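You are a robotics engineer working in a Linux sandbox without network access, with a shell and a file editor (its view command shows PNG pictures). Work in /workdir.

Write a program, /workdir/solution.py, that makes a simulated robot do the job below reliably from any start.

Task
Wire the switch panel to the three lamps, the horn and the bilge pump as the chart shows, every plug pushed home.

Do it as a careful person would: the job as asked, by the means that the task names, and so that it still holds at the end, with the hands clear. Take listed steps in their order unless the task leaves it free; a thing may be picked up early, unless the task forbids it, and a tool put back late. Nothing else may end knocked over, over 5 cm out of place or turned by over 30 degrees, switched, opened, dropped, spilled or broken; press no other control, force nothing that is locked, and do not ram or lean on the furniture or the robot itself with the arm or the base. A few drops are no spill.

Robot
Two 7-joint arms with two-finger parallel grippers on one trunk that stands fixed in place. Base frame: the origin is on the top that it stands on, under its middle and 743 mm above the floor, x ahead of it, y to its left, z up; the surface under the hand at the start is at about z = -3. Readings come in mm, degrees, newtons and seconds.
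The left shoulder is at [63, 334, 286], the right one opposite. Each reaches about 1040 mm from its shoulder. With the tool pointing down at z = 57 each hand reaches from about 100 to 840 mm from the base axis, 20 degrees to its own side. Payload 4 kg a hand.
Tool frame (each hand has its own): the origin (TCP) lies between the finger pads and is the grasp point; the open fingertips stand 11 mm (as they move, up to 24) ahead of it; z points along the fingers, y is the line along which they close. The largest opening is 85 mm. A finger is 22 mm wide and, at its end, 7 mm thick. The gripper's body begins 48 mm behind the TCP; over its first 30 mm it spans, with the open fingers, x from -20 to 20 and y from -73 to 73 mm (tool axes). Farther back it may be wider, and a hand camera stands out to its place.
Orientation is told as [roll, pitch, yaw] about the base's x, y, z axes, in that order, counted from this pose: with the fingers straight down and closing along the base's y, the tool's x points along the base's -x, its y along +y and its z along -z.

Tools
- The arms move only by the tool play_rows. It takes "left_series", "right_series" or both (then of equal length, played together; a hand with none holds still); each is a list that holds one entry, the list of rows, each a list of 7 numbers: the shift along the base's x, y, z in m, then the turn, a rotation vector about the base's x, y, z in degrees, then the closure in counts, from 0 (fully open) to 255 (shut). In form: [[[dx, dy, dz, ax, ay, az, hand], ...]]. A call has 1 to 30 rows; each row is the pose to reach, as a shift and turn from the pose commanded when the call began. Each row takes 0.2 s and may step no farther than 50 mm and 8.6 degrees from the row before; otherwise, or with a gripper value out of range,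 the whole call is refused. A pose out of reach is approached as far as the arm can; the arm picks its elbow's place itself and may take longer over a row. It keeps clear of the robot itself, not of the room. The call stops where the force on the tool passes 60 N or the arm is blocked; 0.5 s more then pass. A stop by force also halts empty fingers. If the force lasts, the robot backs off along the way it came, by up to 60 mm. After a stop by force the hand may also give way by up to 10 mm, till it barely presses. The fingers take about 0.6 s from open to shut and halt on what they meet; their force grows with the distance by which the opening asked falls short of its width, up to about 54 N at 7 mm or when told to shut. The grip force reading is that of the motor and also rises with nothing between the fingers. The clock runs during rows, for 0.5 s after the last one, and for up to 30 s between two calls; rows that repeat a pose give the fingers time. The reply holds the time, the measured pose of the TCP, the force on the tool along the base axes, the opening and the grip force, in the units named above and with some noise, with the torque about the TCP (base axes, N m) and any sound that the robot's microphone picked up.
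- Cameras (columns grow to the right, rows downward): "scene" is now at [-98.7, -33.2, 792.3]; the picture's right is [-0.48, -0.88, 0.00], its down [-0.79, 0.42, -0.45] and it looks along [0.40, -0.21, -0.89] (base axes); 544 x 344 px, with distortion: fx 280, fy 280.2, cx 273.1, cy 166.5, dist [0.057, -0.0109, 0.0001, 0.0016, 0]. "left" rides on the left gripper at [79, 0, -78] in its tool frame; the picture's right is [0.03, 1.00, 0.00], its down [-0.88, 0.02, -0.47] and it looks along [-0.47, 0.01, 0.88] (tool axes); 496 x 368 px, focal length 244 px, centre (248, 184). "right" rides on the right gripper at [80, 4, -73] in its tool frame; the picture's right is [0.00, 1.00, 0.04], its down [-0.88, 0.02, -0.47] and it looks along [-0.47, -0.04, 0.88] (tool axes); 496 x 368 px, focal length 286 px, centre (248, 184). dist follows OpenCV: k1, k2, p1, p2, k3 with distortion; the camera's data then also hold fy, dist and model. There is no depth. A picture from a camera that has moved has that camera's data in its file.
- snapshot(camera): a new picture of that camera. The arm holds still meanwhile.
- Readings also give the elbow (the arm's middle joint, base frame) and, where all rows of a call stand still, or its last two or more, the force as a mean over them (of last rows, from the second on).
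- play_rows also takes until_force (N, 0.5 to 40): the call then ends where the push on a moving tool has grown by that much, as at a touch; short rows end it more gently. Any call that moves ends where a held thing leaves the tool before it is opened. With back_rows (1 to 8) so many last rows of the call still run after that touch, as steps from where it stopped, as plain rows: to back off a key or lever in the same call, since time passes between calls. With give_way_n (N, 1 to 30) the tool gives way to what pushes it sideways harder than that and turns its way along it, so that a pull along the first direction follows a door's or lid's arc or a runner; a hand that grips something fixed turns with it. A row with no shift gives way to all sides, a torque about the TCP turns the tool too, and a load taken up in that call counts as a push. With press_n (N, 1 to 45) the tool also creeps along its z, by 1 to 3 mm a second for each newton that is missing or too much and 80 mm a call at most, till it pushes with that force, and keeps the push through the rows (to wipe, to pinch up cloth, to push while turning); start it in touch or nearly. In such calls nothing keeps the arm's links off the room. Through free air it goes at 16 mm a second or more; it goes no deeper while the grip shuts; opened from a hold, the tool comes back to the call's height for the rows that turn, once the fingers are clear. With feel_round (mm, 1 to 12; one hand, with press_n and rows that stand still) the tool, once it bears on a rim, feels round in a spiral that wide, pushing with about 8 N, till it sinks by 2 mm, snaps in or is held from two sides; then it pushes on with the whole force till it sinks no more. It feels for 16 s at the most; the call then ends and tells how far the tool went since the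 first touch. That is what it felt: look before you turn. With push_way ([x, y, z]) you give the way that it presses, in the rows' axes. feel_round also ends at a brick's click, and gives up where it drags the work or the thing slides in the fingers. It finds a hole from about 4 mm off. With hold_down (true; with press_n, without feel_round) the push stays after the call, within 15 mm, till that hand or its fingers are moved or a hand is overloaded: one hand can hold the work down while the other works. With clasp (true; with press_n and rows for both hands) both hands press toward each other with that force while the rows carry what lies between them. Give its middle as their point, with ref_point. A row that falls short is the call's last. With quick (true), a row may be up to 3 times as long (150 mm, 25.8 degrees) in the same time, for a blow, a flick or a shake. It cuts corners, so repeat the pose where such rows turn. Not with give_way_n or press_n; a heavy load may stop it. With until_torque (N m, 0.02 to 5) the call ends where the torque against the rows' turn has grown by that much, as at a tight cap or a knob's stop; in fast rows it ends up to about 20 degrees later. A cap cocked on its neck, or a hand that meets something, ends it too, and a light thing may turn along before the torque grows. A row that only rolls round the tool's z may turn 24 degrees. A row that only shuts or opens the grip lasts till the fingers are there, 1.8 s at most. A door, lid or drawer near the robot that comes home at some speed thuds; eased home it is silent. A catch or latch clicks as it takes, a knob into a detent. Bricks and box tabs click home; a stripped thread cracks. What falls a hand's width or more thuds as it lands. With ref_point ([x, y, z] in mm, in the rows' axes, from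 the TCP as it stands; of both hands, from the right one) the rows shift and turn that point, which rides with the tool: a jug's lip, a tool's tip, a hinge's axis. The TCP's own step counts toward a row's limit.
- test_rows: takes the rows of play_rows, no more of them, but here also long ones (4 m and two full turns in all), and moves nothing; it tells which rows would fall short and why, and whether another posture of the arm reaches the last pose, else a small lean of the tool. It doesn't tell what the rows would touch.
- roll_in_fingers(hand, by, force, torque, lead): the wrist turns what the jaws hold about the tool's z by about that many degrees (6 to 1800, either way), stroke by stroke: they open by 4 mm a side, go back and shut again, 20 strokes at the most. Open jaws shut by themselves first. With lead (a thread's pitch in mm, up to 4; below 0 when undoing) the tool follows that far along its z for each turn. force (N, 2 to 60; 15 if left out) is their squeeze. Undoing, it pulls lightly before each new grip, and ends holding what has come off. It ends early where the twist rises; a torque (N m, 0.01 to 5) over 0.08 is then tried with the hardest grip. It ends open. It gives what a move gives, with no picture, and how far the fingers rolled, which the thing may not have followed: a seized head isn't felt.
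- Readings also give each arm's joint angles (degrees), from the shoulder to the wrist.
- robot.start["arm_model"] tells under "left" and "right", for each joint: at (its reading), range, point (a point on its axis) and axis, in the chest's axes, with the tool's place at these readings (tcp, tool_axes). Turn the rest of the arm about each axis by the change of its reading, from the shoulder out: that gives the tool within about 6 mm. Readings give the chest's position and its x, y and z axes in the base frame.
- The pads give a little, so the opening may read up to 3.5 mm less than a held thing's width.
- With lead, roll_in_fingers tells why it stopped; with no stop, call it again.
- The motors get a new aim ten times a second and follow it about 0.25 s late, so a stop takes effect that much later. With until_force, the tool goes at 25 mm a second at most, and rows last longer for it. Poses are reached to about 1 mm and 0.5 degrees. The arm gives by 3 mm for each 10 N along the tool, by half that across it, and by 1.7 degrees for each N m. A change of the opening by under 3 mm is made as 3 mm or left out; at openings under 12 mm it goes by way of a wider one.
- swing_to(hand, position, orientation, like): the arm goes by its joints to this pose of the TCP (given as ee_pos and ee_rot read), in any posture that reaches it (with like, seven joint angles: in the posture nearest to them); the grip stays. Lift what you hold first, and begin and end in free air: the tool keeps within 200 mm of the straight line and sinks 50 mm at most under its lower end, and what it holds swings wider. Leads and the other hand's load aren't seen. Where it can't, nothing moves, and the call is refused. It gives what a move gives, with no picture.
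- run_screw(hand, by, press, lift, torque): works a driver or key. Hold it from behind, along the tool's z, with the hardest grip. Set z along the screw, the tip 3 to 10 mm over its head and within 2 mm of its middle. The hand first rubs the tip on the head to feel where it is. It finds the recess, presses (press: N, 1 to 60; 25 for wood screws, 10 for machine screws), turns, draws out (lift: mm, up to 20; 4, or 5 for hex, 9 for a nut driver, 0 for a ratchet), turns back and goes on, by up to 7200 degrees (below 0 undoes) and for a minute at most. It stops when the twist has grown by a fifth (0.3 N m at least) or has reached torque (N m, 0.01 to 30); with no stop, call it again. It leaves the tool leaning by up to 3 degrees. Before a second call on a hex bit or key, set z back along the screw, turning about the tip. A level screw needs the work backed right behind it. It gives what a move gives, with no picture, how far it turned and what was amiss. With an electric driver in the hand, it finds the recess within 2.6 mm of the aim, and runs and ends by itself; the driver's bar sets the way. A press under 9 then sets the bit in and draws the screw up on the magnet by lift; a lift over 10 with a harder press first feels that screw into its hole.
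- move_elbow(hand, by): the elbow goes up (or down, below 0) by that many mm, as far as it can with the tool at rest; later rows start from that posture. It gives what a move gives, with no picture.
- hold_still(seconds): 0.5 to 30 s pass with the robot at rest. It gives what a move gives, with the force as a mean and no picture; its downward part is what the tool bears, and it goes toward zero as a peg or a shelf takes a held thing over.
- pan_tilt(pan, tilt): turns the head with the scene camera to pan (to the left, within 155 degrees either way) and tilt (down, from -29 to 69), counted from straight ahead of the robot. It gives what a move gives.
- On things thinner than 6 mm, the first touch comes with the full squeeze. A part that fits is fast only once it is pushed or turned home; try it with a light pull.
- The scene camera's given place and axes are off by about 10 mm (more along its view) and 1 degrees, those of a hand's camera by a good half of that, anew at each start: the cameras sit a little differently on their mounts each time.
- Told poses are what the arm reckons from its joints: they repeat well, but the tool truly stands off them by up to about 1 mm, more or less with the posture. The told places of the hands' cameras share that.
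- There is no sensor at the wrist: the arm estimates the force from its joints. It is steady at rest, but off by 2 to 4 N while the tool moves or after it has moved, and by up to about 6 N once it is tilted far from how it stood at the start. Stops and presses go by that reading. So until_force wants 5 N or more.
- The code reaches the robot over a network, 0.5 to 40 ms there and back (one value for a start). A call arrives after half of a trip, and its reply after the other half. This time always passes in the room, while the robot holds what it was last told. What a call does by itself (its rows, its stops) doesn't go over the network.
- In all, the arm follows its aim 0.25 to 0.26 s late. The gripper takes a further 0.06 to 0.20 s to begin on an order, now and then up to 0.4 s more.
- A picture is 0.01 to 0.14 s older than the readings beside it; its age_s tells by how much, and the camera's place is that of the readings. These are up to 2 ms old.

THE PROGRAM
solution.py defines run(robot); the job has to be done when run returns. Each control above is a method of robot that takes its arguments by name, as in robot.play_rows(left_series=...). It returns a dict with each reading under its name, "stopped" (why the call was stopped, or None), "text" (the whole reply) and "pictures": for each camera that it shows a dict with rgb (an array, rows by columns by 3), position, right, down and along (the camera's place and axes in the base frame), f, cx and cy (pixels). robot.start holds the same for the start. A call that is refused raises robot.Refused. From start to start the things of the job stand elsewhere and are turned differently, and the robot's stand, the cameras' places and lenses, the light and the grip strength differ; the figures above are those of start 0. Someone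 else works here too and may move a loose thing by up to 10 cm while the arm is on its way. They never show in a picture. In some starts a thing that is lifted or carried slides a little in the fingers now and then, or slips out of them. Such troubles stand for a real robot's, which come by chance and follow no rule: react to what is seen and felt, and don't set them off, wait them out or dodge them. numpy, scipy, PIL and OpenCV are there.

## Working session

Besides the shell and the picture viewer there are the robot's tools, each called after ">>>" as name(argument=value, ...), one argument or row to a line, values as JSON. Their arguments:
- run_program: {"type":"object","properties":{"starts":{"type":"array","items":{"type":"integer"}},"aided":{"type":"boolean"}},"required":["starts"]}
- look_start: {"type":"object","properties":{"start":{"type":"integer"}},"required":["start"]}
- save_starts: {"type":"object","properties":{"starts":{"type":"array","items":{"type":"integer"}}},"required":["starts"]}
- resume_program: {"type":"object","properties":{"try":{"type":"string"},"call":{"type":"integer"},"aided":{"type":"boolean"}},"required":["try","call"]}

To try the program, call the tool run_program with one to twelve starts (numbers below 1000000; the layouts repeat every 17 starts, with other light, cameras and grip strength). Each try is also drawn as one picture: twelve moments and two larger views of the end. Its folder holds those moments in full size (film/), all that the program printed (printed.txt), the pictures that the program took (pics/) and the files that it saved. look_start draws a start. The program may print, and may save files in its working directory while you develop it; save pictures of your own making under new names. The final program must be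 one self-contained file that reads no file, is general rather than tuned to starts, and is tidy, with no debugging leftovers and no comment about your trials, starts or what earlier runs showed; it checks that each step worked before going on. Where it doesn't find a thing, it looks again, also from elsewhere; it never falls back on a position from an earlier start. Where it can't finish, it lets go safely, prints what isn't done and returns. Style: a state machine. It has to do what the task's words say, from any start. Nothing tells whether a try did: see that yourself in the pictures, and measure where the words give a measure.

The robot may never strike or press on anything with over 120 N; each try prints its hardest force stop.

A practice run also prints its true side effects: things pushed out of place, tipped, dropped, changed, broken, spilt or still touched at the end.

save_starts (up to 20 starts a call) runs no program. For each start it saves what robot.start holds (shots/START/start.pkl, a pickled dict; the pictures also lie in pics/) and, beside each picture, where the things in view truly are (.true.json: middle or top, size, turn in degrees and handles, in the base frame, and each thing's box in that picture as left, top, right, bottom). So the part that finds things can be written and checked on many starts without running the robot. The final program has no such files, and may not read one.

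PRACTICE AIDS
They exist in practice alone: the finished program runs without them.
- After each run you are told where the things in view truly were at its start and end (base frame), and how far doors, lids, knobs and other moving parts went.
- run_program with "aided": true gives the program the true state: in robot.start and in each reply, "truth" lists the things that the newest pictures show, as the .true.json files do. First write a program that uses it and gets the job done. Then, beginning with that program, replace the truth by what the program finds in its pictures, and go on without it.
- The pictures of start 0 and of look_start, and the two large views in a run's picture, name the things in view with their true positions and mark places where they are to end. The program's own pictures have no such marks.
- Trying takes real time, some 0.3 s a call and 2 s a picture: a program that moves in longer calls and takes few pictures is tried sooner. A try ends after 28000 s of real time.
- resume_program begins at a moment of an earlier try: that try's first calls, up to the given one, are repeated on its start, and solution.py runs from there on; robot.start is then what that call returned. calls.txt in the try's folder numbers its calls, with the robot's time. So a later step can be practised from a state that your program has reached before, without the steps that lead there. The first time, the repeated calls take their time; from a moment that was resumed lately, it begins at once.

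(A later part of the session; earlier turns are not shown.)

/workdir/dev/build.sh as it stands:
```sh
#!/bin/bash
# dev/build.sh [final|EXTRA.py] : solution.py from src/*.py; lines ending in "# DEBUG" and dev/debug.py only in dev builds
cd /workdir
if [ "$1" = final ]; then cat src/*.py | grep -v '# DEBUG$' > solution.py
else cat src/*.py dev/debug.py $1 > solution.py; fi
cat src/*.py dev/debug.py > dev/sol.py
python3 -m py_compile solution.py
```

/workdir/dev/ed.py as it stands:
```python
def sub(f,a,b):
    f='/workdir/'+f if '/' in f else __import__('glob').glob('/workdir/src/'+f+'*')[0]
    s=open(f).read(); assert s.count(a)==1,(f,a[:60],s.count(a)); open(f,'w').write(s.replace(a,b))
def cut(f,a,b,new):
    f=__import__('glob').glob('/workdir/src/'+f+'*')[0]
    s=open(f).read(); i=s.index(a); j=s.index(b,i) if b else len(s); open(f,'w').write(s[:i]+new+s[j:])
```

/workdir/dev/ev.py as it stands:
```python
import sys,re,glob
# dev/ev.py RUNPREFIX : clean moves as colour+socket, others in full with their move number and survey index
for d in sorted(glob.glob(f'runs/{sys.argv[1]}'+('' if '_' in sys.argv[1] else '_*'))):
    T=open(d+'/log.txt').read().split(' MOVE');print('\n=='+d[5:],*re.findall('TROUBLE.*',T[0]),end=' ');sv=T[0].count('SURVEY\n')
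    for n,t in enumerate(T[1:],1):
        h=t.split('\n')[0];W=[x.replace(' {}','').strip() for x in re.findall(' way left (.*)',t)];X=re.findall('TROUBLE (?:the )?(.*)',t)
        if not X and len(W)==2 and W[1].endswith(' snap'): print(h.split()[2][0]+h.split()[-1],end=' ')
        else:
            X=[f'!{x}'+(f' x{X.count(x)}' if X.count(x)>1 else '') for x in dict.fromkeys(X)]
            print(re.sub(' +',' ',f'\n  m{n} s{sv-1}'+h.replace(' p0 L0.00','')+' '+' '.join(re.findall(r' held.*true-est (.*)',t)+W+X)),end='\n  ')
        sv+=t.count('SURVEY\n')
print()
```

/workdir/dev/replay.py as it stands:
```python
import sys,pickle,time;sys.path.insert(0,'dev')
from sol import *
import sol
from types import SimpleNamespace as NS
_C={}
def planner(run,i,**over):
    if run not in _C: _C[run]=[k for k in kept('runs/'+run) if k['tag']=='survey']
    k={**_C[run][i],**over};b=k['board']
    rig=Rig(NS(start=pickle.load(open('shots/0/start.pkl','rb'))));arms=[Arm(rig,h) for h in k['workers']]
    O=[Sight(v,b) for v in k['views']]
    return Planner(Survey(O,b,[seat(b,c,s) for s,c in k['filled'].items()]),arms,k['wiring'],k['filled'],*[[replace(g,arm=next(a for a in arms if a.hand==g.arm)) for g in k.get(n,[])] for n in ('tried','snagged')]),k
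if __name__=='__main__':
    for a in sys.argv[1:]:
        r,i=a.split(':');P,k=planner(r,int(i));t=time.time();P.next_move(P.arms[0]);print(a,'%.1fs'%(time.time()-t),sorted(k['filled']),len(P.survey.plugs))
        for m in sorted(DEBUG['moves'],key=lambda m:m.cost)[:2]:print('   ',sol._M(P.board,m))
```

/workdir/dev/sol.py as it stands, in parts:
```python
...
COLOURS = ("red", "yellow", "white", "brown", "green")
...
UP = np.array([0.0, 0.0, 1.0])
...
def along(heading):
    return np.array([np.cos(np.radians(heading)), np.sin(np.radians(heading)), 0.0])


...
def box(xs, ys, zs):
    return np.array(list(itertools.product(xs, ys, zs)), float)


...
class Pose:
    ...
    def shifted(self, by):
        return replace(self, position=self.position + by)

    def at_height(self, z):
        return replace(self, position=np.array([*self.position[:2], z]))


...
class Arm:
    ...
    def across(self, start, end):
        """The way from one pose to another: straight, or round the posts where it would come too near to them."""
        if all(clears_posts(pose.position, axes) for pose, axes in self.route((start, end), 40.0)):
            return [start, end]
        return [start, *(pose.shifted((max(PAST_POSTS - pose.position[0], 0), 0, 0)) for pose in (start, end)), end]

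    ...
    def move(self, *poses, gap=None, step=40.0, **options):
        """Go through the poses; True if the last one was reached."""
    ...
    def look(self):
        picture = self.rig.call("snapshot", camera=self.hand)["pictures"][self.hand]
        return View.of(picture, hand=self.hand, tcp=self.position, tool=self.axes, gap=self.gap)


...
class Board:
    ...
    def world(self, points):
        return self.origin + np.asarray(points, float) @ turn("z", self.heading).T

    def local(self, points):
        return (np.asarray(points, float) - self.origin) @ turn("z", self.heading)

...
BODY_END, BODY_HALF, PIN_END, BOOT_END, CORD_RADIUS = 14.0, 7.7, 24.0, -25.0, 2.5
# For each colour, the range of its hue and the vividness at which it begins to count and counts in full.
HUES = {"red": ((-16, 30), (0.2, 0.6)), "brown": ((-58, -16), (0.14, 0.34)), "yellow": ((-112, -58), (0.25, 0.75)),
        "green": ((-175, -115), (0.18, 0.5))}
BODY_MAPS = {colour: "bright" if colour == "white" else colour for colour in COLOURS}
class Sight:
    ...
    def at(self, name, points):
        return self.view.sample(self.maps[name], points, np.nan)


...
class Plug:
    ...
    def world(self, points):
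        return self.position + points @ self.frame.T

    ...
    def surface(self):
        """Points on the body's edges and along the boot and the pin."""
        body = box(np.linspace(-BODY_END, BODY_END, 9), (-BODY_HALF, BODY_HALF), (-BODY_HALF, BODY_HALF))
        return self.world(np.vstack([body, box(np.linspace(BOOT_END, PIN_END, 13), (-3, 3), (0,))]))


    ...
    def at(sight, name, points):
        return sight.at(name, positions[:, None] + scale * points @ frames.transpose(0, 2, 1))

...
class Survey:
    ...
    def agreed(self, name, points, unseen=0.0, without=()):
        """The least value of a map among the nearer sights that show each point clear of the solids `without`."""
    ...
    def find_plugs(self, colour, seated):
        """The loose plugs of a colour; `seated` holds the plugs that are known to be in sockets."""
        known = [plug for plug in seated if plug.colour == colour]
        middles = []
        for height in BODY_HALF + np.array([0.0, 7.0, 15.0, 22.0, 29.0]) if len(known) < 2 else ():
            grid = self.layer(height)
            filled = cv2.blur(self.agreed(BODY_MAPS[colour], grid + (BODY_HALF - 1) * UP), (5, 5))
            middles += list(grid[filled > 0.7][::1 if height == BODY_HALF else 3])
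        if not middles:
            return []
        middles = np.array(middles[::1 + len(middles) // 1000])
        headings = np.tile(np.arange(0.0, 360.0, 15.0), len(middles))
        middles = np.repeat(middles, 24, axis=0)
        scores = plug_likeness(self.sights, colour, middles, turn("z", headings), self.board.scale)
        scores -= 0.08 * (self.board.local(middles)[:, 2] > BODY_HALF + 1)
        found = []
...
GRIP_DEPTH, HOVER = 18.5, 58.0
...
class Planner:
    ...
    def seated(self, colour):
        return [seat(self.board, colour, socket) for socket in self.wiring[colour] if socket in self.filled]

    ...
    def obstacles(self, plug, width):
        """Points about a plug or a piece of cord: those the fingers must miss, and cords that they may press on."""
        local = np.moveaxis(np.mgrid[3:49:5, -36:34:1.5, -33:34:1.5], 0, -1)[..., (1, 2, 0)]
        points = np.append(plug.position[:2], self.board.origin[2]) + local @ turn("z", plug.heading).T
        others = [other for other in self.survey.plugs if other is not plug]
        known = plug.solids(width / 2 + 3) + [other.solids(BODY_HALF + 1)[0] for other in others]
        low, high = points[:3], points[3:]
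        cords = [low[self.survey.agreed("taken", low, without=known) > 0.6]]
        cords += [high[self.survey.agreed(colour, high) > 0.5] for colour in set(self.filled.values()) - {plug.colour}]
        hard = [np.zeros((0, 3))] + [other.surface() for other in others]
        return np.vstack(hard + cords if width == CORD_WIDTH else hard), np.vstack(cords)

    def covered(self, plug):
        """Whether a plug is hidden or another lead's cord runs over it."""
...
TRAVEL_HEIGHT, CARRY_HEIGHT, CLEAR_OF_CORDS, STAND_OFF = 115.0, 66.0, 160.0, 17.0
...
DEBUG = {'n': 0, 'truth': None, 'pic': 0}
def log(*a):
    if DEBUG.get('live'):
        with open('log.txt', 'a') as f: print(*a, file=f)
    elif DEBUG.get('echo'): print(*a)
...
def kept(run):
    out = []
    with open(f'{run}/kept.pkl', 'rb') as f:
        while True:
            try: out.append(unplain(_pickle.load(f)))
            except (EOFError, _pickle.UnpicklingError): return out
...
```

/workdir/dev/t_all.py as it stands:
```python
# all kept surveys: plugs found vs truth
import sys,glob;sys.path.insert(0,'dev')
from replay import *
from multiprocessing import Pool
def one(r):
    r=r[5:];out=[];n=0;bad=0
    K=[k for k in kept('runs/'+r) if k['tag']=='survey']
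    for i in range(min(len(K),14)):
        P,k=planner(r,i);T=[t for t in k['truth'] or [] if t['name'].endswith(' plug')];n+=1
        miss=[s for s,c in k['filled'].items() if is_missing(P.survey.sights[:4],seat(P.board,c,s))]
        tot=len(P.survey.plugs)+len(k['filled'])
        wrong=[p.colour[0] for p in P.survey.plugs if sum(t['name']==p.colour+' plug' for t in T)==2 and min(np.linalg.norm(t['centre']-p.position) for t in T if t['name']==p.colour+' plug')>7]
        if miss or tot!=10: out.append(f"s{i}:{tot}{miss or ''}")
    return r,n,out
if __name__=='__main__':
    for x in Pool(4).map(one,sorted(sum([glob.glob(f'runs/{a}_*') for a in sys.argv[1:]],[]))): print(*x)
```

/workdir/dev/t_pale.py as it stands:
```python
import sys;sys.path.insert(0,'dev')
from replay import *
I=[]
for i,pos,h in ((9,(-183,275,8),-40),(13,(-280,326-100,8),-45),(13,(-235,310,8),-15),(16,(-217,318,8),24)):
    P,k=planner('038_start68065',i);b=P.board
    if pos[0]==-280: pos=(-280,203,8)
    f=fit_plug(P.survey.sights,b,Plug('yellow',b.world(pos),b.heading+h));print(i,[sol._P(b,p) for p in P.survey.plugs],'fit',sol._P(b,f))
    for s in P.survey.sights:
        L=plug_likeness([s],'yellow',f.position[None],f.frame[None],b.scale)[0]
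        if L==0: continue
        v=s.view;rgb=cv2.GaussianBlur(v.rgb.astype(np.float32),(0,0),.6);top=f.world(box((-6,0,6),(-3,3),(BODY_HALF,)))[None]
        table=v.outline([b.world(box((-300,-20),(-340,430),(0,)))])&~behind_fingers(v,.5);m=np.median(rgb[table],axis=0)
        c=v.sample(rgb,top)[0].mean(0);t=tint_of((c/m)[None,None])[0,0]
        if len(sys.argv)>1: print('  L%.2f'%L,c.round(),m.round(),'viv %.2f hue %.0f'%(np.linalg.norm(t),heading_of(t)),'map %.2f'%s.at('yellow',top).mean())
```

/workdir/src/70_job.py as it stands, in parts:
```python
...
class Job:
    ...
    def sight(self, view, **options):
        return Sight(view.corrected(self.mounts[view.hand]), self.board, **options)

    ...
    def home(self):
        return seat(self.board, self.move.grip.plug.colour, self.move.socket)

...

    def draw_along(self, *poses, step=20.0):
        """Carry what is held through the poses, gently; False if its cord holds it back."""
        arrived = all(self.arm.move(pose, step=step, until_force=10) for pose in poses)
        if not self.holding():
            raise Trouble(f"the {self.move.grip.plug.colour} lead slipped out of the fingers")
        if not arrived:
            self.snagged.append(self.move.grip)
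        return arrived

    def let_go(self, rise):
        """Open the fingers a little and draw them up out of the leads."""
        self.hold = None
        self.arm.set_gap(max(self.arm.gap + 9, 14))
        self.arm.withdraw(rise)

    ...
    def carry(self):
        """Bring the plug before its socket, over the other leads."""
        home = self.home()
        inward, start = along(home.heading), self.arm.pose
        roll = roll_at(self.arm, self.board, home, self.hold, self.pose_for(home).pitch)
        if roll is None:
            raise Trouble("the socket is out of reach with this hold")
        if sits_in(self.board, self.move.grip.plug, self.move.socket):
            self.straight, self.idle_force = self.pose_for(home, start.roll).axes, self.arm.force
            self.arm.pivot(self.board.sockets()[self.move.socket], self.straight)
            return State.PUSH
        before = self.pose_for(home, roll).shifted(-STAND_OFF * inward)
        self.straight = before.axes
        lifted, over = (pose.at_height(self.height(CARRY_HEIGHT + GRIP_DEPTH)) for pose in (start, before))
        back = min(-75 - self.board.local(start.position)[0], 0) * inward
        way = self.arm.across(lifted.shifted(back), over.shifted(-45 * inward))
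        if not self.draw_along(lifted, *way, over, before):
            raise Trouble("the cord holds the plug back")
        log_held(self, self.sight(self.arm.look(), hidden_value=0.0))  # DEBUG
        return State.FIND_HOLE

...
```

```bash
cd /workdir && nproc && cat > dev/t_margin.py <<'EOF'
# first survey of each kept run: per colour the weakest top-face map value and likeness
import sys,glob,os;sys.path.insert(0,'dev')
from replay import *
from multiprocessing import Pool
def one(r):
    r=r[5:];P,k=planner(r,0);S=P.survey;o={}
    for p in S.plugs:
        top=p.world(box((-4,0,4),(-4,0,4),(BODY_HALF-1,)))[None]
        o.setdefault(p.colour,[]).append((S.agreed(BODY_MAPS[p.colour],top).mean(),p.likeness))
    sys.modules['replay']._C.clear()
    return r,o
if __name__=='__main__':
    R=Pool(4).map(one,[d for d in sorted(glob.glob('runs/02[1-47]_*')+glob.glob('runs/038_*')+glob.glob('runs/0[4-9]*')) if os.path.exists(d+'/kept.pkl')],1)
    print(len(R))
    for c in COLOURS:
        V=sorted((round(min(v for v,_ in o[c]),2),r[9:]) for r,o in R if c in o);L=sorted(round(min(l for _,l in o[c]),2) for r,o in R if c in o)
        print(c,'map',*[f'{v:.2f}:{r}' for v,r in V[:5]],'| L',*L[:6],'| missing',[r[9:] for r,o in R if len(o.get(c,[]))<2])
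EOF
time python3 dev/t_margin.py
```

```text
2
56
red map 0.93:173 0.93:190 0.95:181 0.97:69881 0.98:51001 | L 0.8 0.81 0.81 0.82 0.82 0.83 | missing []
yellow map 0.72:68065 0.79:68070 0.81:340006 0.84:85009 0.86:6840 | L 0.73 0.75 0.77 0.77 0.78 0.78 | missing ['172', '68065']
white map 0.81:173 0.95:8547 0.99:172 1.00:119065 1.00:153023 | L 0.8 0.83 0.83 0.84 0.84 0.85 | missing []
brown map 0.89:510010 0.98:68070 0.98:8586 0.99:198 0.99:8567 | L 0.8 0.81 0.81 0.82 0.82 0.83 | missing []
green map 0.98:8547 0.99:6807 1.00:119065 1.00:153023 1.00:170 | L 0.79 0.79 0.8 0.8 0.81 0.83 | missing []
real	1m42.489s
user	3m10.535s
sys	0m9.034s
```

```bash
cd /workdir && (python3 dev/t_all.py 038 > /tmp/before.txt) && python3 - <<'EOF'
import sys; sys.path.insert(0,'dev')
from ed import *
sub('50','(0.25, 0.75)','(0.22, 0.6)')
sub('50','grid[filled > 0.7]','grid[filled > 0.55]')
sub('60','''        hard = [np.zeros((0, 3))] + [other.surface() for other in others]
''','''        hard = [np.zeros((0, 3))] + [other.surface() for other in others]
        stiff_tail = box(np.arange(BOOT_END - 20, BOOT_END, 3), (-CORD_RADIUS, CORD_RADIUS), (0,))
        hard += [home.world(stiff_tail) for colour in COLOURS for home in self.seated(colour)]
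''')
sub('70','''    def draw_along(self, *poses, step=20.0):
        """Carry what is held through the poses, gently; False if its cord holds it back."""
        arrived = all(self.arm.move(pose, step=step, until_force=10) for pose in poses)
''','''    def draw_along(self, *poses, step=20.0, tries=1):
        """Carry what is held through the poses, gently; False if its cord holds it back."""
        arrived = all(any(self.arm.move(pose, step=step, until_force=10) for _ in range(tries)) for pose in poses)
''')
sub('70','self.draw_along(lifted, *way, over, before)','self.draw_along(lifted, *way, over, before, tries=2)')
sub('70','''    def let_go(self, rise):''','''    def lower(self, pose):
        """Lower what is held to the table, or only to a plug's height where something lies under the fingers."""
        under_fingers = self.move.place.world(box(np.arange(-24, 15, 3), (-16, -12, -8, 8, 12, 16), (0,)))
        taken = np.nan_to_num(self.sight(self.arm.look()).at("taken", under_fingers[None])).mean()
        log(' way left', 'under %.2f' % taken, {})  # DEBUG
        if self.arm.move(pose.shifted(20 * UP), step=2.5, until_force=7) and taken < 0.12:
            self.arm.move(pose, step=1.5, until_force=6)

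    def let_go(self, rise):''')
EOF
sed -n '/def lay_down/,/def recover/p' src/70_job.py
```

```text
    def lay_down(self):
        """Leave what is held at a free place on the table."""
        grip, arm = self.move.grip, self.arm
        place = self.pose_for(self.move.place).shifted(2 * UP)
        if self.move.dragged:
            way = [arm.pose.shifted(6 * UP), place.shifted(4 * UP)]
        else:
            back = min(-50 - self.board.local(arm.position)[0], 0) * along(self.board.heading)
            if back.any():
                arm.move(arm.pose.shifted(back), step=5.0, until_force=40)
                self.rig.sounds = ""
            height = self.height(CARRY_HEIGHT + GRIP_DEPTH)
            way = [*arm.across(arm.pose.at_height(height), place.at_height(height)), place]
        arrived = self.draw_along(*way, step=20.0 if self.move.dragged else 2.5)
        self.tried.append(grip)
        self.let_go(HOVER if arrived else CLEAR_OF_CORDS)
        return State.SURVEY

    def recover(self):
```

```bash
cd /workdir && python3 - <<'EOF'
import sys; sys.path.insert(0,'dev')
from ed import *
cut('70','''            way = [arm.pose.shifted(6 * UP)''','''        self.tried.append(grip)
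        self.let_go(HOVER if''','''            arrived = self.draw_along(arm.pose.shifted(6 * UP), place.shifted(4 * UP))
        else:
            back = min(-50 - self.board.local(arm.position)[0], 0) * along(self.board.heading)
            if back.any():
                arm.move(arm.pose.shifted(back), step=5.0, until_force=40)
                self.rig.sounds = ""
            height = self.height(CARRY_HEIGHT + GRIP_DEPTH)
            arrived = self.draw_along(*arm.across(arm.pose.at_height(height), place.at_height(height)), step=2.5)
            if arrived:
                self.lower(place)
''')
EOF
dev/build.sh; python3 dev/t_pale.py; python3 dev/replay.py 038_start68017:4 038_start68017:5 038_start68017:8; python3 dev/t_all.py 038 > /tmp/after.txt; diff /tmp/before.txt /tmp/after.txt; grep -c . /tmp/after.txt; grep "s[0-9]*:" /tmp/after.txt
```

```text
9 ['y(-163,318,8 h-50 p0 L0.88)', 'y(-187,278,8 h-39 p0 L0.88)'] fit y(-187,277,8 h-40 p0 L0.88)
13 ['y(-235,309,8 h-17 p0 L0.84)', 'y(-280,204,8 h-44 p0 L0.86)'] fit y(-280,204,8 h-43 p0 L0.86)
13 ['y(-235,309,8 h-17 p0 L0.84)', 'y(-280,204,8 h-44 p0 L0.86)'] fit y(-234,309,8 h-17 p0 L0.84)
16 ['y(-220,324,8 h37 p0 L0.83)', 'y(-222,355,8 h23 p0 L0.82)'] fit y(-220,324,8 h37 p0 L0.83)
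038_start68017:4 1.5s [0] 9
    0.1 r r(-139,112,2 h0 p0 L0.00) w7 a0 g21 r0 p0 c0.6 -> r(-239,113,2 h0 p0 L0.00)
    0.1 l r(-139,112,2 h0 p0 L0.00) w7 a0 g21 r0 p0 c0.6 -> r(-239,113,2 h0 p0 L0.00)
038_start68017:5 1.6s [0] 9
    0.9 r r(-120,112,2 h-11 p0 L0.00) w7 a0 g21 r0 p0 c2.2 -> r(-256,64,2 h-11 p0 L0.00)
    1.3 l r(-120,112,2 h-11 p0 L0.00) w7 a0 g21 r0 p0 c2.6 -> r(-256,64,2 h-11 p0 L0.00)
038_start68017:8 1.6s [0] 9
    2.1 r r(-113,103,2 h-15 p0 L0.00) w7 a0 g16 r0 p5 c2.0 -> r(-255,53,2 h-15 p0 L0.00)
    2.1 l r(-113,103,2 h-15 p0 L0.00) w7 a0 g16 r0 p5 c2.1 -> r(-255,53,2 h-15 p0 L0.00)
3c3
< 038_start68065 14 ['s0:9', 's1:9', 's2:9', 's3:9', 's4:9', 's5:9', 's6:9', 's7:9', 's8:9', 's9:9', 's10:9', 's11:9', 's12:8', 's13:8']
---
> 038_start68065 14 []
12
038_start69825 14 ['s1:9', 's12:9']
038_start69920 14 ['s8:9']
```

```bash
cd /workdir && grep -c "def lower\|stiff_tail = \|tries=2" src/60_plan.py src/70_job.py && dev/build.sh && mkdir -p old/v10 && cp -r src solution.py old/v10/
```

```text
src/60_plan.py:1
src/70_job.py:2
```

>>> run_program(
  starts=[85017,86734,86757,86782,86786,86807,86826,86844,86862,86880,86899,86936],
)

```text
start 85017: the program ran to its end; ended at 939 s after 599 calls; force stops 0; side effects: none; picture: runs/040_start85017/film.png
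truly, at the start (base frame, mm): red lead middle [218.0, 86.0, 3.0]; red plug middle [300.0, 69.0, 5.0], turned -106.0 degrees; red plug middle [324.0, 80.0, 6.0], turned -110.0 degrees; yellow lead middle [231.0, 151.0, 2.0]; yellow plug middle [301.0, 213.0, 5.0], turned -70.0 degrees; yellow plug middle [326.0, 199.0, 5.0], turned -47.0 degrees; white lead middle [270.0, -248.0, 0.0]; white plug middle [338.0, -158.0, 5.0], turned -50.0 degrees; white plug middle [377.0, -232.0, 5.0], turned -67.0 degrees; brown lead middle [222.0, -386.0, 0.0]; brown plug middle [293.0, -359.0, 5.0], turned -96.0 degrees; brown plug middle [339.0, -363.0, 5.0], turned -70.0 degrees; green lead middle [271.0, -63.0, 0.0]; green plug middle [373.0, -19.0, 5.0], turned -81.0 degrees; green plug middle [372.0, -103.0, 5.0], turned -96.0 degrees; wiring chart middle [653.0, -86.0, 141.0], turned -88.0 degrees
truly, at the end (base frame, mm): red lead middle [335.0, 93.0, 28.0]; red plug middle [395.0, -41.0, 34.0], turned -92.0 degrees; red plug middle [394.0, 238.0, 34.0], turned -88.0 degrees; yellow lead middle [313.0, 29.0, 21.0]; yellow plug middle [395.0, 149.0, 34.0], turned -89.0 degrees; yellow plug middle [397.0, -89.0, 34.0], turned -91.0 degrees; white lead middle [305.0, -40.0, 14.0]; white plug middle [395.0, 58.0, 33.0], turned -87.0 degrees; white plug middle [397.0, -136.0, 34.0], turned -90.0 degrees; brown lead middle [301.0, -258.0, 16.0]; brown plug middle [397.0, -184.0, 34.0], turned -89.0 degrees; brown plug middle [398.0, -331.0, 34.0], turned -91.0 degrees; green lead middle [308.0, -329.0, 15.0]; green plug middle [398.0, -231.0, 34.0], turned -89.0 degrees; green plug middle [399.0, -426.0, 33.0], turned -90.0 degrees
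All five leads are wired.

start 86734: the program ran to its end; ended at 1362 s after 806 calls; force stops 0; side effects: none; picture: runs/040_start86734/film.png
truly, at the start (base frame, mm): red lead middle [218.0, 86.0, 3.0]; red plug middle [300.0, 69.0, 5.0], turned -107.0 degrees; red plug middle [323.0, 81.0, 6.0], turned -109.0 degrees; yellow lead middle [231.0, 151.0, 2.0]; yellow plug middle [301.0, 213.0, 5.0], turned -70.0 degrees; yellow plug middle [326.0, 199.0, 5.0], turned -47.0 degrees; white lead middle [270.0, -247.0, 0.0]; white plug middle [337.0, -158.0, 5.0], turned -51.0 degrees; white plug middle [377.0, -232.0, 5.0], turned -66.0 degrees; brown lead middle [221.0, -388.0, 0.0]; brown plug middle [295.0, -358.0, 5.0], turned -94.0 degrees; brown plug middle [335.0, -364.0, 5.0], turned -69.0 degrees; green lead middle [271.0, -64.0, 0.0]; green plug middle [373.0, -19.0, 5.0], turned -81.0 degrees; green plug middle [372.0, -103.0, 5.0], turned -96.0 degrees; wiring chart middle [653.0, -85.0, 141.0], turned -88.0 degrees
truly, at the end (base frame, mm): red lead middle [354.0, 86.0, 19.0]; red plug middle [396.0, -42.0, 35.0], turned -97.0 degrees; red plug middle [393.0, 238.0, 33.0], turned -88.0 degrees; yellow lead middle [312.0, 29.0, 19.0]; yellow plug middle [394.0, 149.0, 33.0], turned -90.0 degrees; yellow plug middle [396.0, -88.0, 34.0], turned -91.0 degrees; white lead middle [305.0, -39.0, 15.0]; white plug middle [396.0, 59.0, 34.0], turned -89.0 degrees; white plug middle [397.0, -136.0, 34.0], turned -90.0 degrees; brown lead middle [302.0, -258.0, 16.0]; brown plug middle [398.0, -183.0, 33.0], turned -89.0 degrees; brown plug middle [399.0, -331.0, 34.0], turned -90.0 degrees; green lead middle [330.0, -322.0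, 22.0]; green plug middle [398.0, -230.0, 34.0], turned -90.0 degrees; green plug middle [400.0, -426.0, 34.0], turned -91.0 degrees
All five leads are wired.

start 86757: the program ran to its end; ended at 763 s after 495 calls; force stops 0; side effects: none; picture: runs/040_start86757/film.png
truly, at the start (base frame, mm): red lead middle [198.0, -16.0, -2.0]; red plug middle [305.0, 14.0, 0.0], turned -96.0 degrees; red plug middle [285.0, -38.0, 0.0], turned -64.0 degrees; yellow lead middle [185.0, 166.0, -5.0]; yellow plug middle [288.0, 179.0, 0.0], turned -94.0 degrees; yellow plug middle [282.0, 112.0, 0.0], turned -105.0 degrees; white lead middle [213.0, -160.0, -5.0]; white plug middle [343.0, -166.0, 0.0], turned -97.0 degrees; white plug middle [255.0, -255.0, 0.0], turned -133.0 degrees; brown plug middle [193.0, -347.0, 0.0], turned -24.0 degrees; brown plug middle [235.0, -376.0, 0.0], turned -27.0 degrees; green lead middle [207.0, -47.0, -2.0]; green plug middle [299.0, -112.0, 0.0], turned -133.0 degrees; green plug middle [260.0, -118.0, 0.0], turned -156.0 degrees; wiring chart middle [639.0, -163.0, 153.0], turned -101.0 degrees
truly, at the end (base frame, mm): red lead middle [337.0, 57.0, 15.0]; red plug middle [433.0, 182.0, 30.0], turned -99.0 degrees; red plug middle [378.0, -87.0, 30.0], turned -99.0 degrees; yellow lead middle [310.0, -3.0, 12.0]; yellow plug middle [416.0, 95.0, 30.0], turned -101.0 degrees; yellow plug middle [369.0, -135.0, 30.0], turned -104.0 degrees; white lead middle [288.0, -71.0, 10.0]; white plug middle [398.0, 7.0, 30.0], turned -101.0 degrees; white plug middle [359.0, -184.0, 30.0], turned -101.0 degrees; brown lead middle [239.0, -285.0, 11.0]; brown plug middle [349.0, -233.0, 29.0], turned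 -101.0 degrees; brown plug middle [321.0, -375.0, 30.0], turned -102.0 degrees; green lead middle [230.0, -353.0, 14.0]; green plug middle [339.0, -282.0, 31.0], turned -101.0 degrees; green plug middle [302.0, -469.0, 29.0], turned -102.0 degrees
All five leads are wired.

start 86782: the program ran to its end; ended at 668 s after 425 calls; force stops 0; side effects: none; picture: runs/040_start86782/film.png
truly, at the start (base frame, mm): red lead middle [513.0, 113.0, -1.0]; red plug middle [591.0, 59.0, 1.0], turned -144.0 degrees; red plug middle [567.0, 27.0, 3.0], turned -156.0 degrees; yellow lead middle [783.0, 232.0, -3.0]; yellow plug middle [743.0, 147.0, 1.0], turned 132.0 degrees; yellow plug middle [684.0, 169.0, 1.0], turned 134.0 degrees; white lead middle [297.0, 83.0, -2.0]; white plug middle [395.0, 33.0, 1.0], turned -131.0 degrees; white plug middle [347.0, -11.0, 1.0], turned -129.0 degrees; brown lead middle [211.0, 83.0, -3.0]; brown plug middle [257.0, -10.0, 1.0], turned -170.0 degrees; brown plug middle [193.0, -26.0, 1.0], turned 180.0 degrees; green lead middle [456.0, 86.0, -2.0]; green plug middle [504.0, -10.0, 1.0], turned -152.0 degrees; green plug middle [427.0, -19.0, 1.0], turned 175.0 degrees; wiring chart middle [551.0, -272.0, 155.0], turned -174.0 degrees
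truly, at the end (base frame, mm): red lead middle [667.0, 56.0, 19.0]; red plug middle [815.0, 1.0, 31.0], turned -172.0 degrees; red plug middle [541.0, -25.0, 31.0], turned -173.0 degrees; yellow lead middle [600.0, 65.0, 18.0]; yellow plug middle [726.0, -7.0, 31.0], turned -174.0 degrees; yellow plug middle [492.0, -31.0, 31.0], turned -175.0 degrees; white lead middle [516.0, 59.0, 14.0]; white plug middle [636.0, -17.0, 31.0], turned -174.0 degrees; white plug middle [442.0, -36.0, 31.0], turned -174.0 degrees; brown lead middle [310.0, 49.0, 11.0]; brown plug middle [392.0, -41.0, 31.0], turned -173.0 degrees; brown plug middle [249.0, -56.0, 31.0], turned -175.0 degrees; green lead middle [251.0, 9.0, 23.0]; green plug middle [343.0, -46.0, 31.0], turned 104.0 degrees; green plug middle [154.0, -65.0, 31.0], turned -174.0 degrees; wiring chart middle [551.0, -272.0, 155.0], turned -174.0 degrees
All five leads are wired.

start 86786: the program ran to its end; ended at 732 s after 465 calls; force stops 0; side effects: none; picture: runs/040_start86786/film.png
truly, at the start (base frame, mm): red lead middle [287.0, 215.0, 2.0]; red plug middle [383.0, 262.0, 7.0], turned -81.0 degrees; red plug middle [393.0, 198.0, 7.0], turned -81.0 degrees; yellow lead middle [181.0, 334.0, 2.0]; yellow plug middle [286.0, 364.0, 7.0], turned -93.0 degrees; yellow plug middle [278.0, 303.0, 7.0], turned -78.0 degrees; white lead middle [264.0, -68.0, 2.0]; white plug middle [357.0, -19.0, 7.0], turned -74.0 degrees; white plug middle [367.0, -64.0, 7.0], turned -71.0 degrees; brown lead middle [226.0, -212.0, 2.0]; brown plug middle [342.0, -197.0, 7.0], turned -95.0 degrees; brown plug middle [307.0, -274.0, 7.0], turned -108.0 degrees; green lead middle [236.0,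 102.0, 2.0]; green plug middle [351.0, 100.0, 7.0], turned -103.0 degrees; green plug middle [309.0, 30.0, 7.0], turned -124.0 degrees; wiring chart middle [654.0, 102.0, 148.0], turned -90.0 degrees
truly, at the end (base frame, mm): red lead middle [348.0, 282.0, 22.0]; red plug middle [420.0, 418.0, 36.0], turned -90.0 degrees; red plug middle [418.0, 141.0, 36.0], turned -93.0 degrees; yellow lead middle [333.0, 212.0, 22.0]; yellow plug middle [418.0, 328.0, 36.0], turned -90.0 degrees; yellow plug middle [418.0, 93.0, 36.0], turned -93.0 degrees; white lead middle [326.0, 143.0, 17.0]; white plug middle [419.0, 238.0, 36.0], turned -89.0 degrees; white plug middle [417.0, 44.0, 36.0], turned -91.0 degrees; brown lead middle [319.0, -81.0, 17.0]; brown plug middle [417.0, -6.0, 36.0], turned -88.0 degrees; brown plug middle [415.0, -151.0, 36.0], turned -91.0 degrees; green lead middle [324.0, -152.0, 20.0]; green plug middle [416.0, -53.0, 36.0], turned -90.0 degrees; green plug middle [416.0, -246.0, 36.0], turned -91.0 degrees
All five leads are wired.

start 86807: the program ran to its end; ended at 1140 s after 707 calls; force stops 0; side effects: none; picture: runs/040_start86807/film.png
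truly, at the start (base frame, mm): red lead middle [168.0, 18.0, -5.0]; red plug middle [232.0, 112.0, -1.0], turned -52.0 degrees; red plug middle [260.0, 54.0, -1.0], turned -39.0 degrees; yellow lead middle [238.0, 119.0, -6.0]; yellow plug middle [325.0, 181.0, -1.0], turned -72.0 degrees; yellow plug middle [345.0, 120.0, -1.0], turned -72.0 degrees; white lead middle [269.0, -133.0, -4.0]; white plug middle [379.0, -113.0, -1.0], turned -94.0 degrees; white plug middle [361.0, -179.0, -1.0], turned -97.0 degrees; brown lead middle [292.0, -318.0, -6.0]; brown plug middle [398.0, -303.0, -1.0], turned -90.0 degrees; brown plug middle [387.0, -337.0, -1.0], turned -85.0 degrees; green lead middle [266.0, -101.0, -4.0]; green plug middle [318.0, -12.0, -1.0], turned -51.0 degrees; green plug middle [368.0, -57.0, -1.0], turned -51.0 degrees; wiring chart middle [655.0, 50.0, 156.0], turned -72.0 degrees
truly, at the end (base frame, mm): red lead middle [285.0, 174.0, 16.0]; red plug middle [318.0, 327.0, 28.0], turned -75.0 degrees; red plug middle [389.0, 57.0, 28.0], turned -77.0 degrees; yellow lead middle [291.0, 105.0, 9.0]; yellow plug middle [341.0, 240.0, 28.0], turned -75.0 degrees; yellow plug middle [401.0, 11.0, 28.0], turned -77.0 degrees; white lead middle [299.0, 35.0, 12.0]; white plug middle [364.0, 153.0, 28.0], turned -74.0 degrees; white plug middle [413.0, -36.0, 28.0], turned -75.0 degrees; brown lead middle [347.0, -162.0, 9.0]; brown plug middle [425.0, -82.0, 28.0], turned -75.0 degrees; brown plug middle [461.0, -223.0, 28.0], turned -79.0 degrees; green lead middle [370.0, -232.0, 18.0]; green plug middle [437.0, -128.0, 28.0], turned -76.0 degrees; green plug middle [485.0, -315.0, 28.0], turned -90.0 degrees
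All five leads are wired.

start 86826: the program ran to its end; ended at 1043 s after 628 calls; force stops 0; side effects: none; picture: runs/040_start86826/film.png
truly, at the start (base frame, mm): red lead middle [275.0, 178.0, 0.0]; red plug middle [362.0, 149.0, 2.0], turned -133.0 degrees; red plug middle [347.0, 86.0, 2.0], turned -128.0 degrees; yellow lead middle [292.0, 272.0, -1.0]; yellow plug middle [394.0, 303.0, 2.0], turned -94.0 degrees; yellow plug middle [392.0, 238.0, 2.0], turned -88.0 degrees; white lead middle [252.0, -53.0, -1.0]; white plug middle [357.0, -103.0, 2.0], turned -127.0 degrees; white plug middle [305.0, -129.0, 2.0], turned -122.0 degrees; brown lead middle [241.0, -189.0, -2.0]; brown plug middle [338.0, -242.0, 2.0], turned -143.0 degrees; brown plug middle [269.0, -297.0, 2.0], turned -142.0 degrees; green lead middle [242.0, -23.0, -1.0]; green plug middle [318.0, 41.0, 2.0], turned -73.0 degrees; green plug middle [357.0, -18.0, 2.0], turned -72.0 degrees; wiring chart middle [677.0, -85.0, 141.0], turned -103.0 degrees
truly, at the end (base frame, mm): red lead middle [409.0, 196.0, 11.0]; red plug middle [500.0, 323.0, 30.0], turned -97.0 degrees; red plug middle [451.0, 48.0, 30.0], turned -104.0 degrees; yellow lead middle [382.0, 130.0, 18.0]; yellow plug middle [484.0, 235.0, 30.0], turned -99.0 degrees; yellow plug middle [444.0, 0.0, 30.0], turned -101.0 degrees; white lead middle [378.0, 64.0, 15.0]; white plug middle [470.0, 146.0, 31.0], turned -100.0 degrees; white plug middle [434.0, -45.0, 30.0], turned -108.0 degrees; brown lead middle [319.0, -147.0, 12.0]; brown plug middle [427.0, -91.0, 30.0], turned -100.0 degrees; brown plug middle [401.0, -237.0, 30.0], turned -102.0 degrees; green lead middle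 [315.0, -207.0, 16.0]; green plug middle [419.0, -137.0, 30.0], turned -100.0 degrees; green plug middle [384.0, -330.0, 30.0], turned -104.0 degrees
All five leads are wired.

start 86844: the program ran to its end; ended at 937 s after 560 calls; force stops 0; side effects: none; picture: runs/040_start86844/film.png
truly, at the start (base frame, mm): red lead middle [237.0, 158.0, 2.0]; red plug middle [345.0, 176.0, 6.0], turned -97.0 degrees; red plug middle [328.0, 138.0, 6.0], turned -70.0 degrees; yellow lead middle [279.0, 329.0, 2.0]; yellow plug middle [368.0, 376.0, 6.0], turned -87.0 degrees; yellow plug middle [393.0, 284.0, 6.0], turned -100.0 degrees; white lead middle [132.0, -112.0, 2.0]; white plug middle [218.0, -57.0, 6.0], turned -83.0 degrees; white plug middle [246.0, -123.0, 6.0], turned -79.0 degrees; brown lead middle [234.0, -294.0, 2.0]; brown plug middle [278.0, -188.0, 6.0], turned -24.0 degrees; brown plug middle [341.0, -269.0, 6.0], turned -56.0 degrees; green lead middle [295.0, 27.0, 2.0]; green plug middle [367.0, 1.0, 6.0], turned -104.0 degrees; green plug middle [370.0, -67.0, 6.0], turned -100.0 degrees; wiring chart middle [651.0, 68.0, 144.0], turned -94.0 degrees
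truly, at the end (base frame, mm): red lead middle [339.0, 253.0, 20.0]; red plug middle [420.0, 385.0, 35.0], turned -92.0 degrees; red plug middle [398.0, 109.0, 36.0], turned -96.0 degrees; yellow lead middle [321.0, 184.0, 17.0]; yellow plug middle [413.0, 296.0, 35.0], turned -94.0 degrees; yellow plug middle [394.0, 61.0, 36.0], turned -95.0 degrees; white lead middle [329.0, 108.0, 24.0]; white plug middle [406.0, 207.0, 35.0], turned -94.0 degrees; white plug middle [390.0, 12.0, 37.0], turned -95.0 degrees; brown lead middle [284.0, -98.0, 16.0]; brown plug middle [387.0, -36.0, 36.0], turned -94.0 degrees; brown plug middle [375.0, -182.0, 35.0], turned -95.0 degrees; green lead middle [292.0, -154.0, 20.0]; green plug middle [383.0, -84.0, 35.0], turned -95.0 degrees; green plug middle [367.0, -277.0, 35.0], turned -95.0 degrees
All five leads are wired.

start 86862: the program ran to its end; ended at 809 s after 493 calls; force stops 0; side effects: none; picture: runs/040_start86862/film.png
truly, at the start (base frame, mm): red lead middle [292.0, 89.0, -3.0]; red plug middle [368.0, 177.0, 2.0], turned -55.0 degrees; red plug middle [388.0, 109.0, 2.0], turned -55.0 degrees; yellow lead middle [182.0, 218.0, -3.0]; yellow plug middle [250.0, 309.0, 2.0], turned -53.0 degrees; yellow plug middle [284.0, 239.0, 2.0], turned -52.0 degrees; white lead middle [287.0, -100.0, -3.0]; white plug middle [394.0, -89.0, 2.0], turned -101.0 degrees; white plug middle [381.0, -152.0, 2.0], turned -101.0 degrees; brown lead middle [209.0, -197.0, -3.0]; brown plug middle [311.0, -191.0, 2.0], turned -114.0 degrees; brown plug middle [307.0, -249.0, 2.0], turned -103.0 degrees; green lead middle [234.0, -28.0, -1.0]; green plug middle [323.0, 30.0, 2.0], turned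 -74.0 degrees; green plug middle [342.0, -30.0, 2.0], turned -75.0 degrees; wiring chart middle [654.0, -14.0, 146.0], turned -88.0 degrees
truly, at the end (base frame, mm): red lead middle [331.0, 227.0, 17.0]; red plug middle [400.0, 367.0, 31.0], turned -86.0 degrees; red plug middle [406.0, 91.0, 31.0], turned -90.0 degrees; yellow lead middle [320.0, 158.0, 14.0]; yellow plug middle [402.0, 277.0, 31.0], turned -86.0 degrees; yellow plug middle [407.0, 43.0, 31.0], turned -92.0 degrees; white lead middle [314.0, 89.0, 15.0]; white plug middle [405.0, 188.0, 31.0], turned -89.0 degrees; white plug middle [408.0, -7.0, 32.0], turned -89.0 degrees; brown lead middle [313.0, -132.0, 12.0]; brown plug middle [409.0, -56.0, 31.0], turned -89.0 degrees; brown plug middle [412.0, -202.0, 31.0], turned -90.0 degrees; green lead middle [319.0, -202.0, 16.0]; green plug middle [410.0, -104.0, 31.0], turned -89.0 degrees; green plug middle [413.0, -297.0, 31.0], turned -89.0 degrees
All five leads are wired.

start 86880: the program ran to its end; ended at 864 s after 516 calls; force stops 0; side effects: none; picture: runs/040_start86880/film.png
truly, at the start (base frame, mm): red lead middle [208.0, 155.0, 3.0]; red plug middle [300.0, 100.0, 6.0], turned -134.0 degrees; red plug middle [267.0, 72.0, 5.0], turned -128.0 degrees; yellow lead middle [268.0, 212.0, 1.0]; yellow plug middle [358.0, 243.0, 5.0], turned -92.0 degrees; yellow plug middle [377.0, 209.0, 5.0], turned -75.0 degrees; white lead middle [242.0, -109.0, 1.0]; white plug middle [355.0, -94.0, 5.0], turned -98.0 degrees; white plug middle [328.0, -174.0, 5.0], turned -110.0 degrees; brown lead middle [267.0, -277.0, 1.0]; brown plug middle [375.0, -257.0, 5.0], turned -100.0 degrees; brown plug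 middle [354.0, -359.0, 5.0], turned -120.0 degrees; green lead middle [272.0, 11.0, 1.0]; green plug middle [380.0, 24.0, 5.0], turned -102.0 degrees; green plug middle [367.0, -38.0, 5.0], turned -102.0 degrees; wiring chart middle [666.0, -45.0, 161.0], turned -92.0 degrees
truly, at the end (base frame, mm): red lead middle [362.0, 151.0, 30.0]; red plug middle [417.0, 296.0, 35.0], turned -89.0 degrees; red plug middle [405.0, 21.0, 35.0], turned -93.0 degrees; yellow lead middle [323.0, 94.0, 21.0]; yellow plug middle [414.0, 207.0, 35.0], turned -92.0 degrees; yellow plug middle [402.0, -28.0, 35.0], turned -95.0 degrees; white lead middle [312.0, 24.0, 16.0]; white plug middle [409.0, 117.0, 35.0], turned -91.0 degrees; white plug middle [400.0, -77.0, 35.0], turned -93.0 degrees; brown lead middle [295.0, -194.0, 16.0]; brown plug middle [397.0, -127.0, 35.0], turned -92.0 degrees; brown plug middle [390.0, -272.0, 35.0], turned -94.0 degrees; green lead middle [297.0, -267.0, 16.0]; green plug middle [395.0, -176.0, 35.0], turned -92.0 degrees; green plug middle [385.0, -366.0, 35.0], turned -94.0 degrees
All five leads are wired.

start 86899: the program ran to its end; ended at 964 s after 588 calls; force stops 0; side effects: none; picture: runs/040_start86899/film.png
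truly, at the start (base frame, mm): red lead middle [209.0, 172.0, -3.0]; red plug middle [303.0, 137.0, 1.0], turned -128.0 degrees; red plug middle [290.0, 111.0, 1.0], turned -111.0 degrees; yellow lead middle [272.0, 263.0, -3.0]; yellow plug middle [362.0, 349.0, 1.0], turned -57.0 degrees; yellow plug middle [376.0, 223.0, 1.0], turned -89.0 degrees; white lead middle [285.0, -126.0, -3.0]; white plug middle [380.0, -107.0, 1.0], turned -99.0 degrees; white plug middle [392.0, -135.0, 1.0], turned -81.0 degrees; brown lead middle [208.0, -238.0, -3.0]; brown plug middle [310.0, -203.0, 1.0], turned -86.0 degrees; brown plug middle [304.0, -239.0, 1.0], turned -69.0 degrees; green lead middle [291.0, 75.0, -3.0]; green plug middle [399.0, 120.0, 1.0], turned -99.0 degrees; green plug middle [374.0, 62.0, 1.0], turned -104.0 degrees; wiring chart middle [666.0, 65.0, 147.0], turned -91.0 degrees
truly, at the end (base frame, mm): red lead middle [348.0, 219.0, 15.0]; red plug middle [420.0, 357.0, 29.0], turned -89.0 degrees; red plug middle [416.0, 78.0, 30.0], turned -91.0 degrees; yellow lead middle [332.0, 149.0, 12.0]; yellow plug middle [418.0, 266.0, 30.0], turned -88.0 degrees; yellow plug middle [413.0, 32.0, 30.0], turned -94.0 degrees; white lead middle [324.0, 83.0, 11.0]; white plug middle [417.0, 177.0, 30.0], turned -91.0 degrees; white plug middle [413.0, -17.0, 30.0], turned -92.0 degrees; brown lead middle [314.0, -138.0, 12.0]; brown plug middle [412.0, -66.0, 30.0], turned -90.0 degrees; brown plug middle [410.0, -212.0, 30.0], turned -91.0 degrees; green lead middle [322.0, -224.0, 14.0]; green plug middle [411.0, -113.0, 31.0], turned -90.0 degrees; green plug middle [408.0, -306.0, 30.0], turned -94.0 degrees
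All five leads are wired.

start 86936: the program ran to its end; ended at 767 s after 479 calls; force stops 0; side effects: none; picture: runs/040_start86936/film.png
truly, at the start (base frame, mm): red lead middle [282.0, 220.0, -2.0]; red plug middle [403.0, 246.0, 3.0], turned -90.0 degrees; red plug middle [361.0, 159.0, 3.0], turned -99.0 degrees; yellow lead middle [198.0, 417.0, -2.0]; yellow plug middle [300.0, 454.0, 3.0], turned -94.0 degrees; yellow plug middle [299.0, 364.0, 3.0], turned -98.0 degrees; white lead middle [248.0, -4.0, -2.0]; white plug middle [364.0, -19.0, 3.0], turned -103.0 degrees; white plug middle [320.0, -68.0, 3.0], turned -108.0 degrees; brown lead middle [293.0, -183.0, -2.0]; brown plug middle [385.0, -135.0, 3.0], turned -81.0 degrees; brown plug middle [403.0, -210.0, 3.0], turned -88.0 degrees; green lead middle [275.0, 99.0, -2.0]; green plug middle [382.0, 133.0, 3.0], turned -85.0 degrees; green plug middle [372.0, 76.0, 3.0], turned -86.0 degrees; wiring chart middle [677.0, 123.0, 141.0], turned -94.0 degrees
truly, at the end (base frame, mm): red lead middle [364.0, 285.0, 18.0]; red plug middle [434.0, 424.0, 32.0], turned -89.0 degrees; red plug middle [434.0, 145.0, 32.0], turned -90.0 degrees; yellow lead middle [350.0, 216.0, 18.0]; yellow plug middle [434.0, 334.0, 32.0], turned -90.0 degrees; yellow plug middle [433.0, 98.0, 32.0], turned -91.0 degrees; white lead middle [342.0, 148.0, 13.0]; white plug middle [434.0, 244.0, 32.0], turned -89.0 degrees; white plug middle [433.0, 50.0, 32.0], turned -91.0 degrees; brown lead middle [336.0, -71.0, 13.0]; brown plug middle [433.0, 2.0, 32.0], turned -90.0 degrees; brown plug middle [433.0, -145.0, 32.0], turned -91.0 degrees; green lead middle [341.0, -142.0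, 17.0]; green plug middle [433.0, -46.0, 32.0], turned -90.0 degrees; green plug middle [433.0, -240.0, 32.0], turned -91.0 degrees
All five leads are wired.
```

```bash
cd /workdir && R=$(ls -d runs/*_start85017 | tail -1 | cut -c6-8); echo $R; python3 dev/ev.py $R | grep -v '^ *$' | cut -c1-230 | grep -v "under 0.0[0-9] *$"
```

```text
040
==040_start85017 
 m1 s0 4.8 l y(-115,306,9 h48) w7 a0 g21 r0 p0 c0.6 -> y(-219,220,9 h48) 
  b3 b8 g9 g4 
 m8 s7 5.2 r r(-177,201,3 h29) w7 a0 g21 r0 p0 c0.6 -> r(-260,272,3 h29) 
  w7 w2 
 m11 s10 1.0 l r(-151,232,8 h-34 p0 L0.88) w15 a-4 g25 r0 p0 c1.0 -> 0 8.0 4.8 4.3 4.1 2.0 snap
  r5 y1 y6 
==040_start86734 
 m1 s0 4.8 l y(-115,307,9 h49) w7 a0 g21 r0 p0 c0.5 -> y(-219,221,9 h49) 
 m2 s1 5.1 l r(-178,201,2 h28) w7 a0 g21 r0 p0 c0.5 -> r(-255,137,2 h28) 
  r5 
 m5 s4 -5.3 r r(-75,309,8 h169 p0 L0.67) w15 a-4 g29 r0 p0 c0.7 -> 0 8.7 10.0 felt 6.9 under 0.00 !red plug did not snap home
 m6 s5 2.8 r r(-104,321,2 h3) w7 a-0 g16 r0 p0 c2.1 -> r(-115,262,2 h3) !fingers met something on the way down
 m8 s7 0.2 l r(-100,382,2 h-47) w7 a0 g21 r0 p0 c0.6 -> r(-158,283,2 h-47) 
 m9 s8 -4.4 r r(-168,362,8 h149 p0 L0.59) w15 a-0 g25 r0 p0 c1.6 -> 0 1.5 -1.0 -1.0 -1.3 -1.3 under 0.20 !red plug did not snap home
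  r0 w7 w2 b3 b8 g9 g4 
 m17 s16 4.9 r y(-197,294,2 h34) w7 a0 g21 r0 p0 c0.6 -> y(-248,313,2 h34) 
  y1 y6 
==040_start86757 r5 r0 
 m3 s2 3.2 l w(-103,-89,8 h-32 p0 L0.89) w16 a-4 g30 r0 p0 c0.7 -> w(-222,-76,8 h-30) under 0.32
  b3 b8 g9 
 m7 s6 -5.4 r g(-119,1,12 h61 p4 L0.87) w16 a-4 g30 r0 p4 c0.6 -> 4 8.6 4.4 1.4 snap
  y1 y6 w7 w2 
==040_start86782 r5 
 m2 s1 -0.8 l r(-67,184,3 h-34) w7 a0 g21 r0 p0 c0.9 -> r(-211,224,3 h-34) 
  r0 w7 w2 b3 b8 
 m8 s7 0.6 l g(-255,117,8 h-144 p-1 L0.91) w16 a-4 g30 r0 p-1 c0.6 -> 9 5.9 1.0 thudsnap
  g4 y1 y6 
==040_start86786 r5 r0 
  w7 w2 b3 b8 y1 y6 
 m10 s9 5.0 r g(-247,74,2 h40) w7 a0 g21 r0 p0 c0.6 -> g(-299,92,2 h40) 
  g9 g4 
==040_start86807 
 m2 s1 4.3 l w(-92,-72,8 h-29 p0 L0.85) w15 a-4 g29 r0 p0 c0.6 -> w(-214,-28,8 h-30) under 0.48
 m3 s2 0.7 r b(-96,-255,8 h-16 p0 L0.80) w15 a-4 g27 r0 p0 c0.7 -> 3 !fingers met something on the way down
  b3 b8 
 m6 s5 0.6 r g(-111,9,9 h-6 p6 L0.82) w15 a-4 g29 r0 p6 c0.6 -> 9 4.7 1.5 0.9 -2.4 snap
  g4 
  y1 
 m12 s11 -5.4 r y(-78,186,8 h36 p0 L0.89) w15 a-4 g29 r0 p0 c0.6 -> 6 7.6 3.9 -0.0 snap
  r0 r5 
 m15 s14 5.5 r w(-173,-66,2 h-64) w7 a0 g21 r0 p0 c0.6 -> w(-234,19,2 h-64) 
 m16 s15 8.9 r w(-191,-31,2 h-58) w7 a0 g21 r0 p0 c3.5 -> w(-256,15,2 h-58) 
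 m17 s16 10.5 r w(-218,-4,2 h-54) w7 a0 g21 r0 p0 c4.5 -> w(-265,61,2 h-54) 
 m18 s17 12.2 l w(-177,-31,2 h-46) w7 a0 g21 r0 p0 c6.2 -> w(-251,-38,2 h-46) 
  w7 w2 
==040_start86826 
  r5 r0 
 m7 s6 3.5 l w(-120,-76,7 h-25 p0 L0.89) w15 a-4 g29 r0 p0 c0.6 -> w(-230,4,7 h-30) under 0.15
  b3 b8 g9 g4 
 m12 s11 4.8 r y(-129,180,2 h41) w7 a0 g21 r0 p0 c0.7 -> y(-261,156,2 h41) 
 m13 s12 3.5 r y(-142,137,7 h-23 p0 L0.88) w15 a-4 g29 r0 p0 c0.6 -> y(-206,140,7 h-30) under 0.17
  w7 w2 y1 
 m17 s16 -4.6 r y(-109,250,7 h64 p0 L0.82) w15 a-4 g29 r0 p0 c1.4 -> 6 !fingers closed to 2.4 mm, not on the yellow lead alone
 m18 s17 1.4 r y(-161,169,2 h57) w7 a0 g21 r0 p0 c0.6 -> y(-212,28,2 h57) 
  y6 
==040_start86844 
  r5 r0 y1 y6 
 m7 s6 3.4 r g(-39,-13,8 h-9 p0 L0.85) w15 a-4 g29 r0 p0 c0.6 -> g(-206,12,8 h-15) under 0.18
  w7 
 m10 s9 -5.0 r w(-214,-50,11 h-95 p4 L0.86) w15 a-0 g29 r0 p4 c1.0 -> 2 7.0 3.4 -0.1 snap
  b3 b8 g9 g4 
==040_start86862 
  r5 r0 
  y1 y6 
  w7 
 m9 s8 -5.1 r w(-186,-44,10 h-86 p8 L0.91) w16 a-0 g30 r0 p8 c0.9 -> 2 6.4 3.0 0.4 snap
  b3 b8 g9 g4 
==040_start86880 
  b3 b8 g9 g4 
  w7 w2 y1 y6 r5 r0 
==040_start86899 
 m1 s0 5.5 l w(-77,-126,2 h16) w7 a0 g21 r0 p0 c0.7 -> w(-227,-129,2 h16) 
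  b3 b8 g9 g4 
 m9 s8 1.1 l r(-129,152,8 h-35 p0 L0.90) w15 a-4 g25 r0 p0 c1.1 -> 5 !fingers met something on the way down
 m10 s9 2.3 l r(-130,152,8 h-36 p0 L0.90) w15 a-8 g24 r0 p0 c2.3 -> 5 !fingers met something on the way down
  r5 r0 y1 y6 
 m15 s14 5.0 r w(-220,-125,2 h13) w7 a0 g21 r0 p5 c0.7 -> w(-266,-87,2 h13) 
 m16 s15 5.4 r w(-247,-51,2 h-21) w7 a0 g21 r0 p0 c0.5 -> w(-266,42,2 h-21) 
  w7 w2 
==040_start86936 
 m1 s0 4.4 l g(-109,80,2 h-1) w7 a0 g18 r0 p0 c0.6 -> g(-241,32,2 h-1) 
  r5 r0 
  w7 w2 b3 b8 y1 y6 
 m11 s10 4.8 l g(-234,62,2 h-4) w7 a0 g21 r0 p0 c0.5 -> g(-285,43,2 h-4) 
  g9 g4 
```

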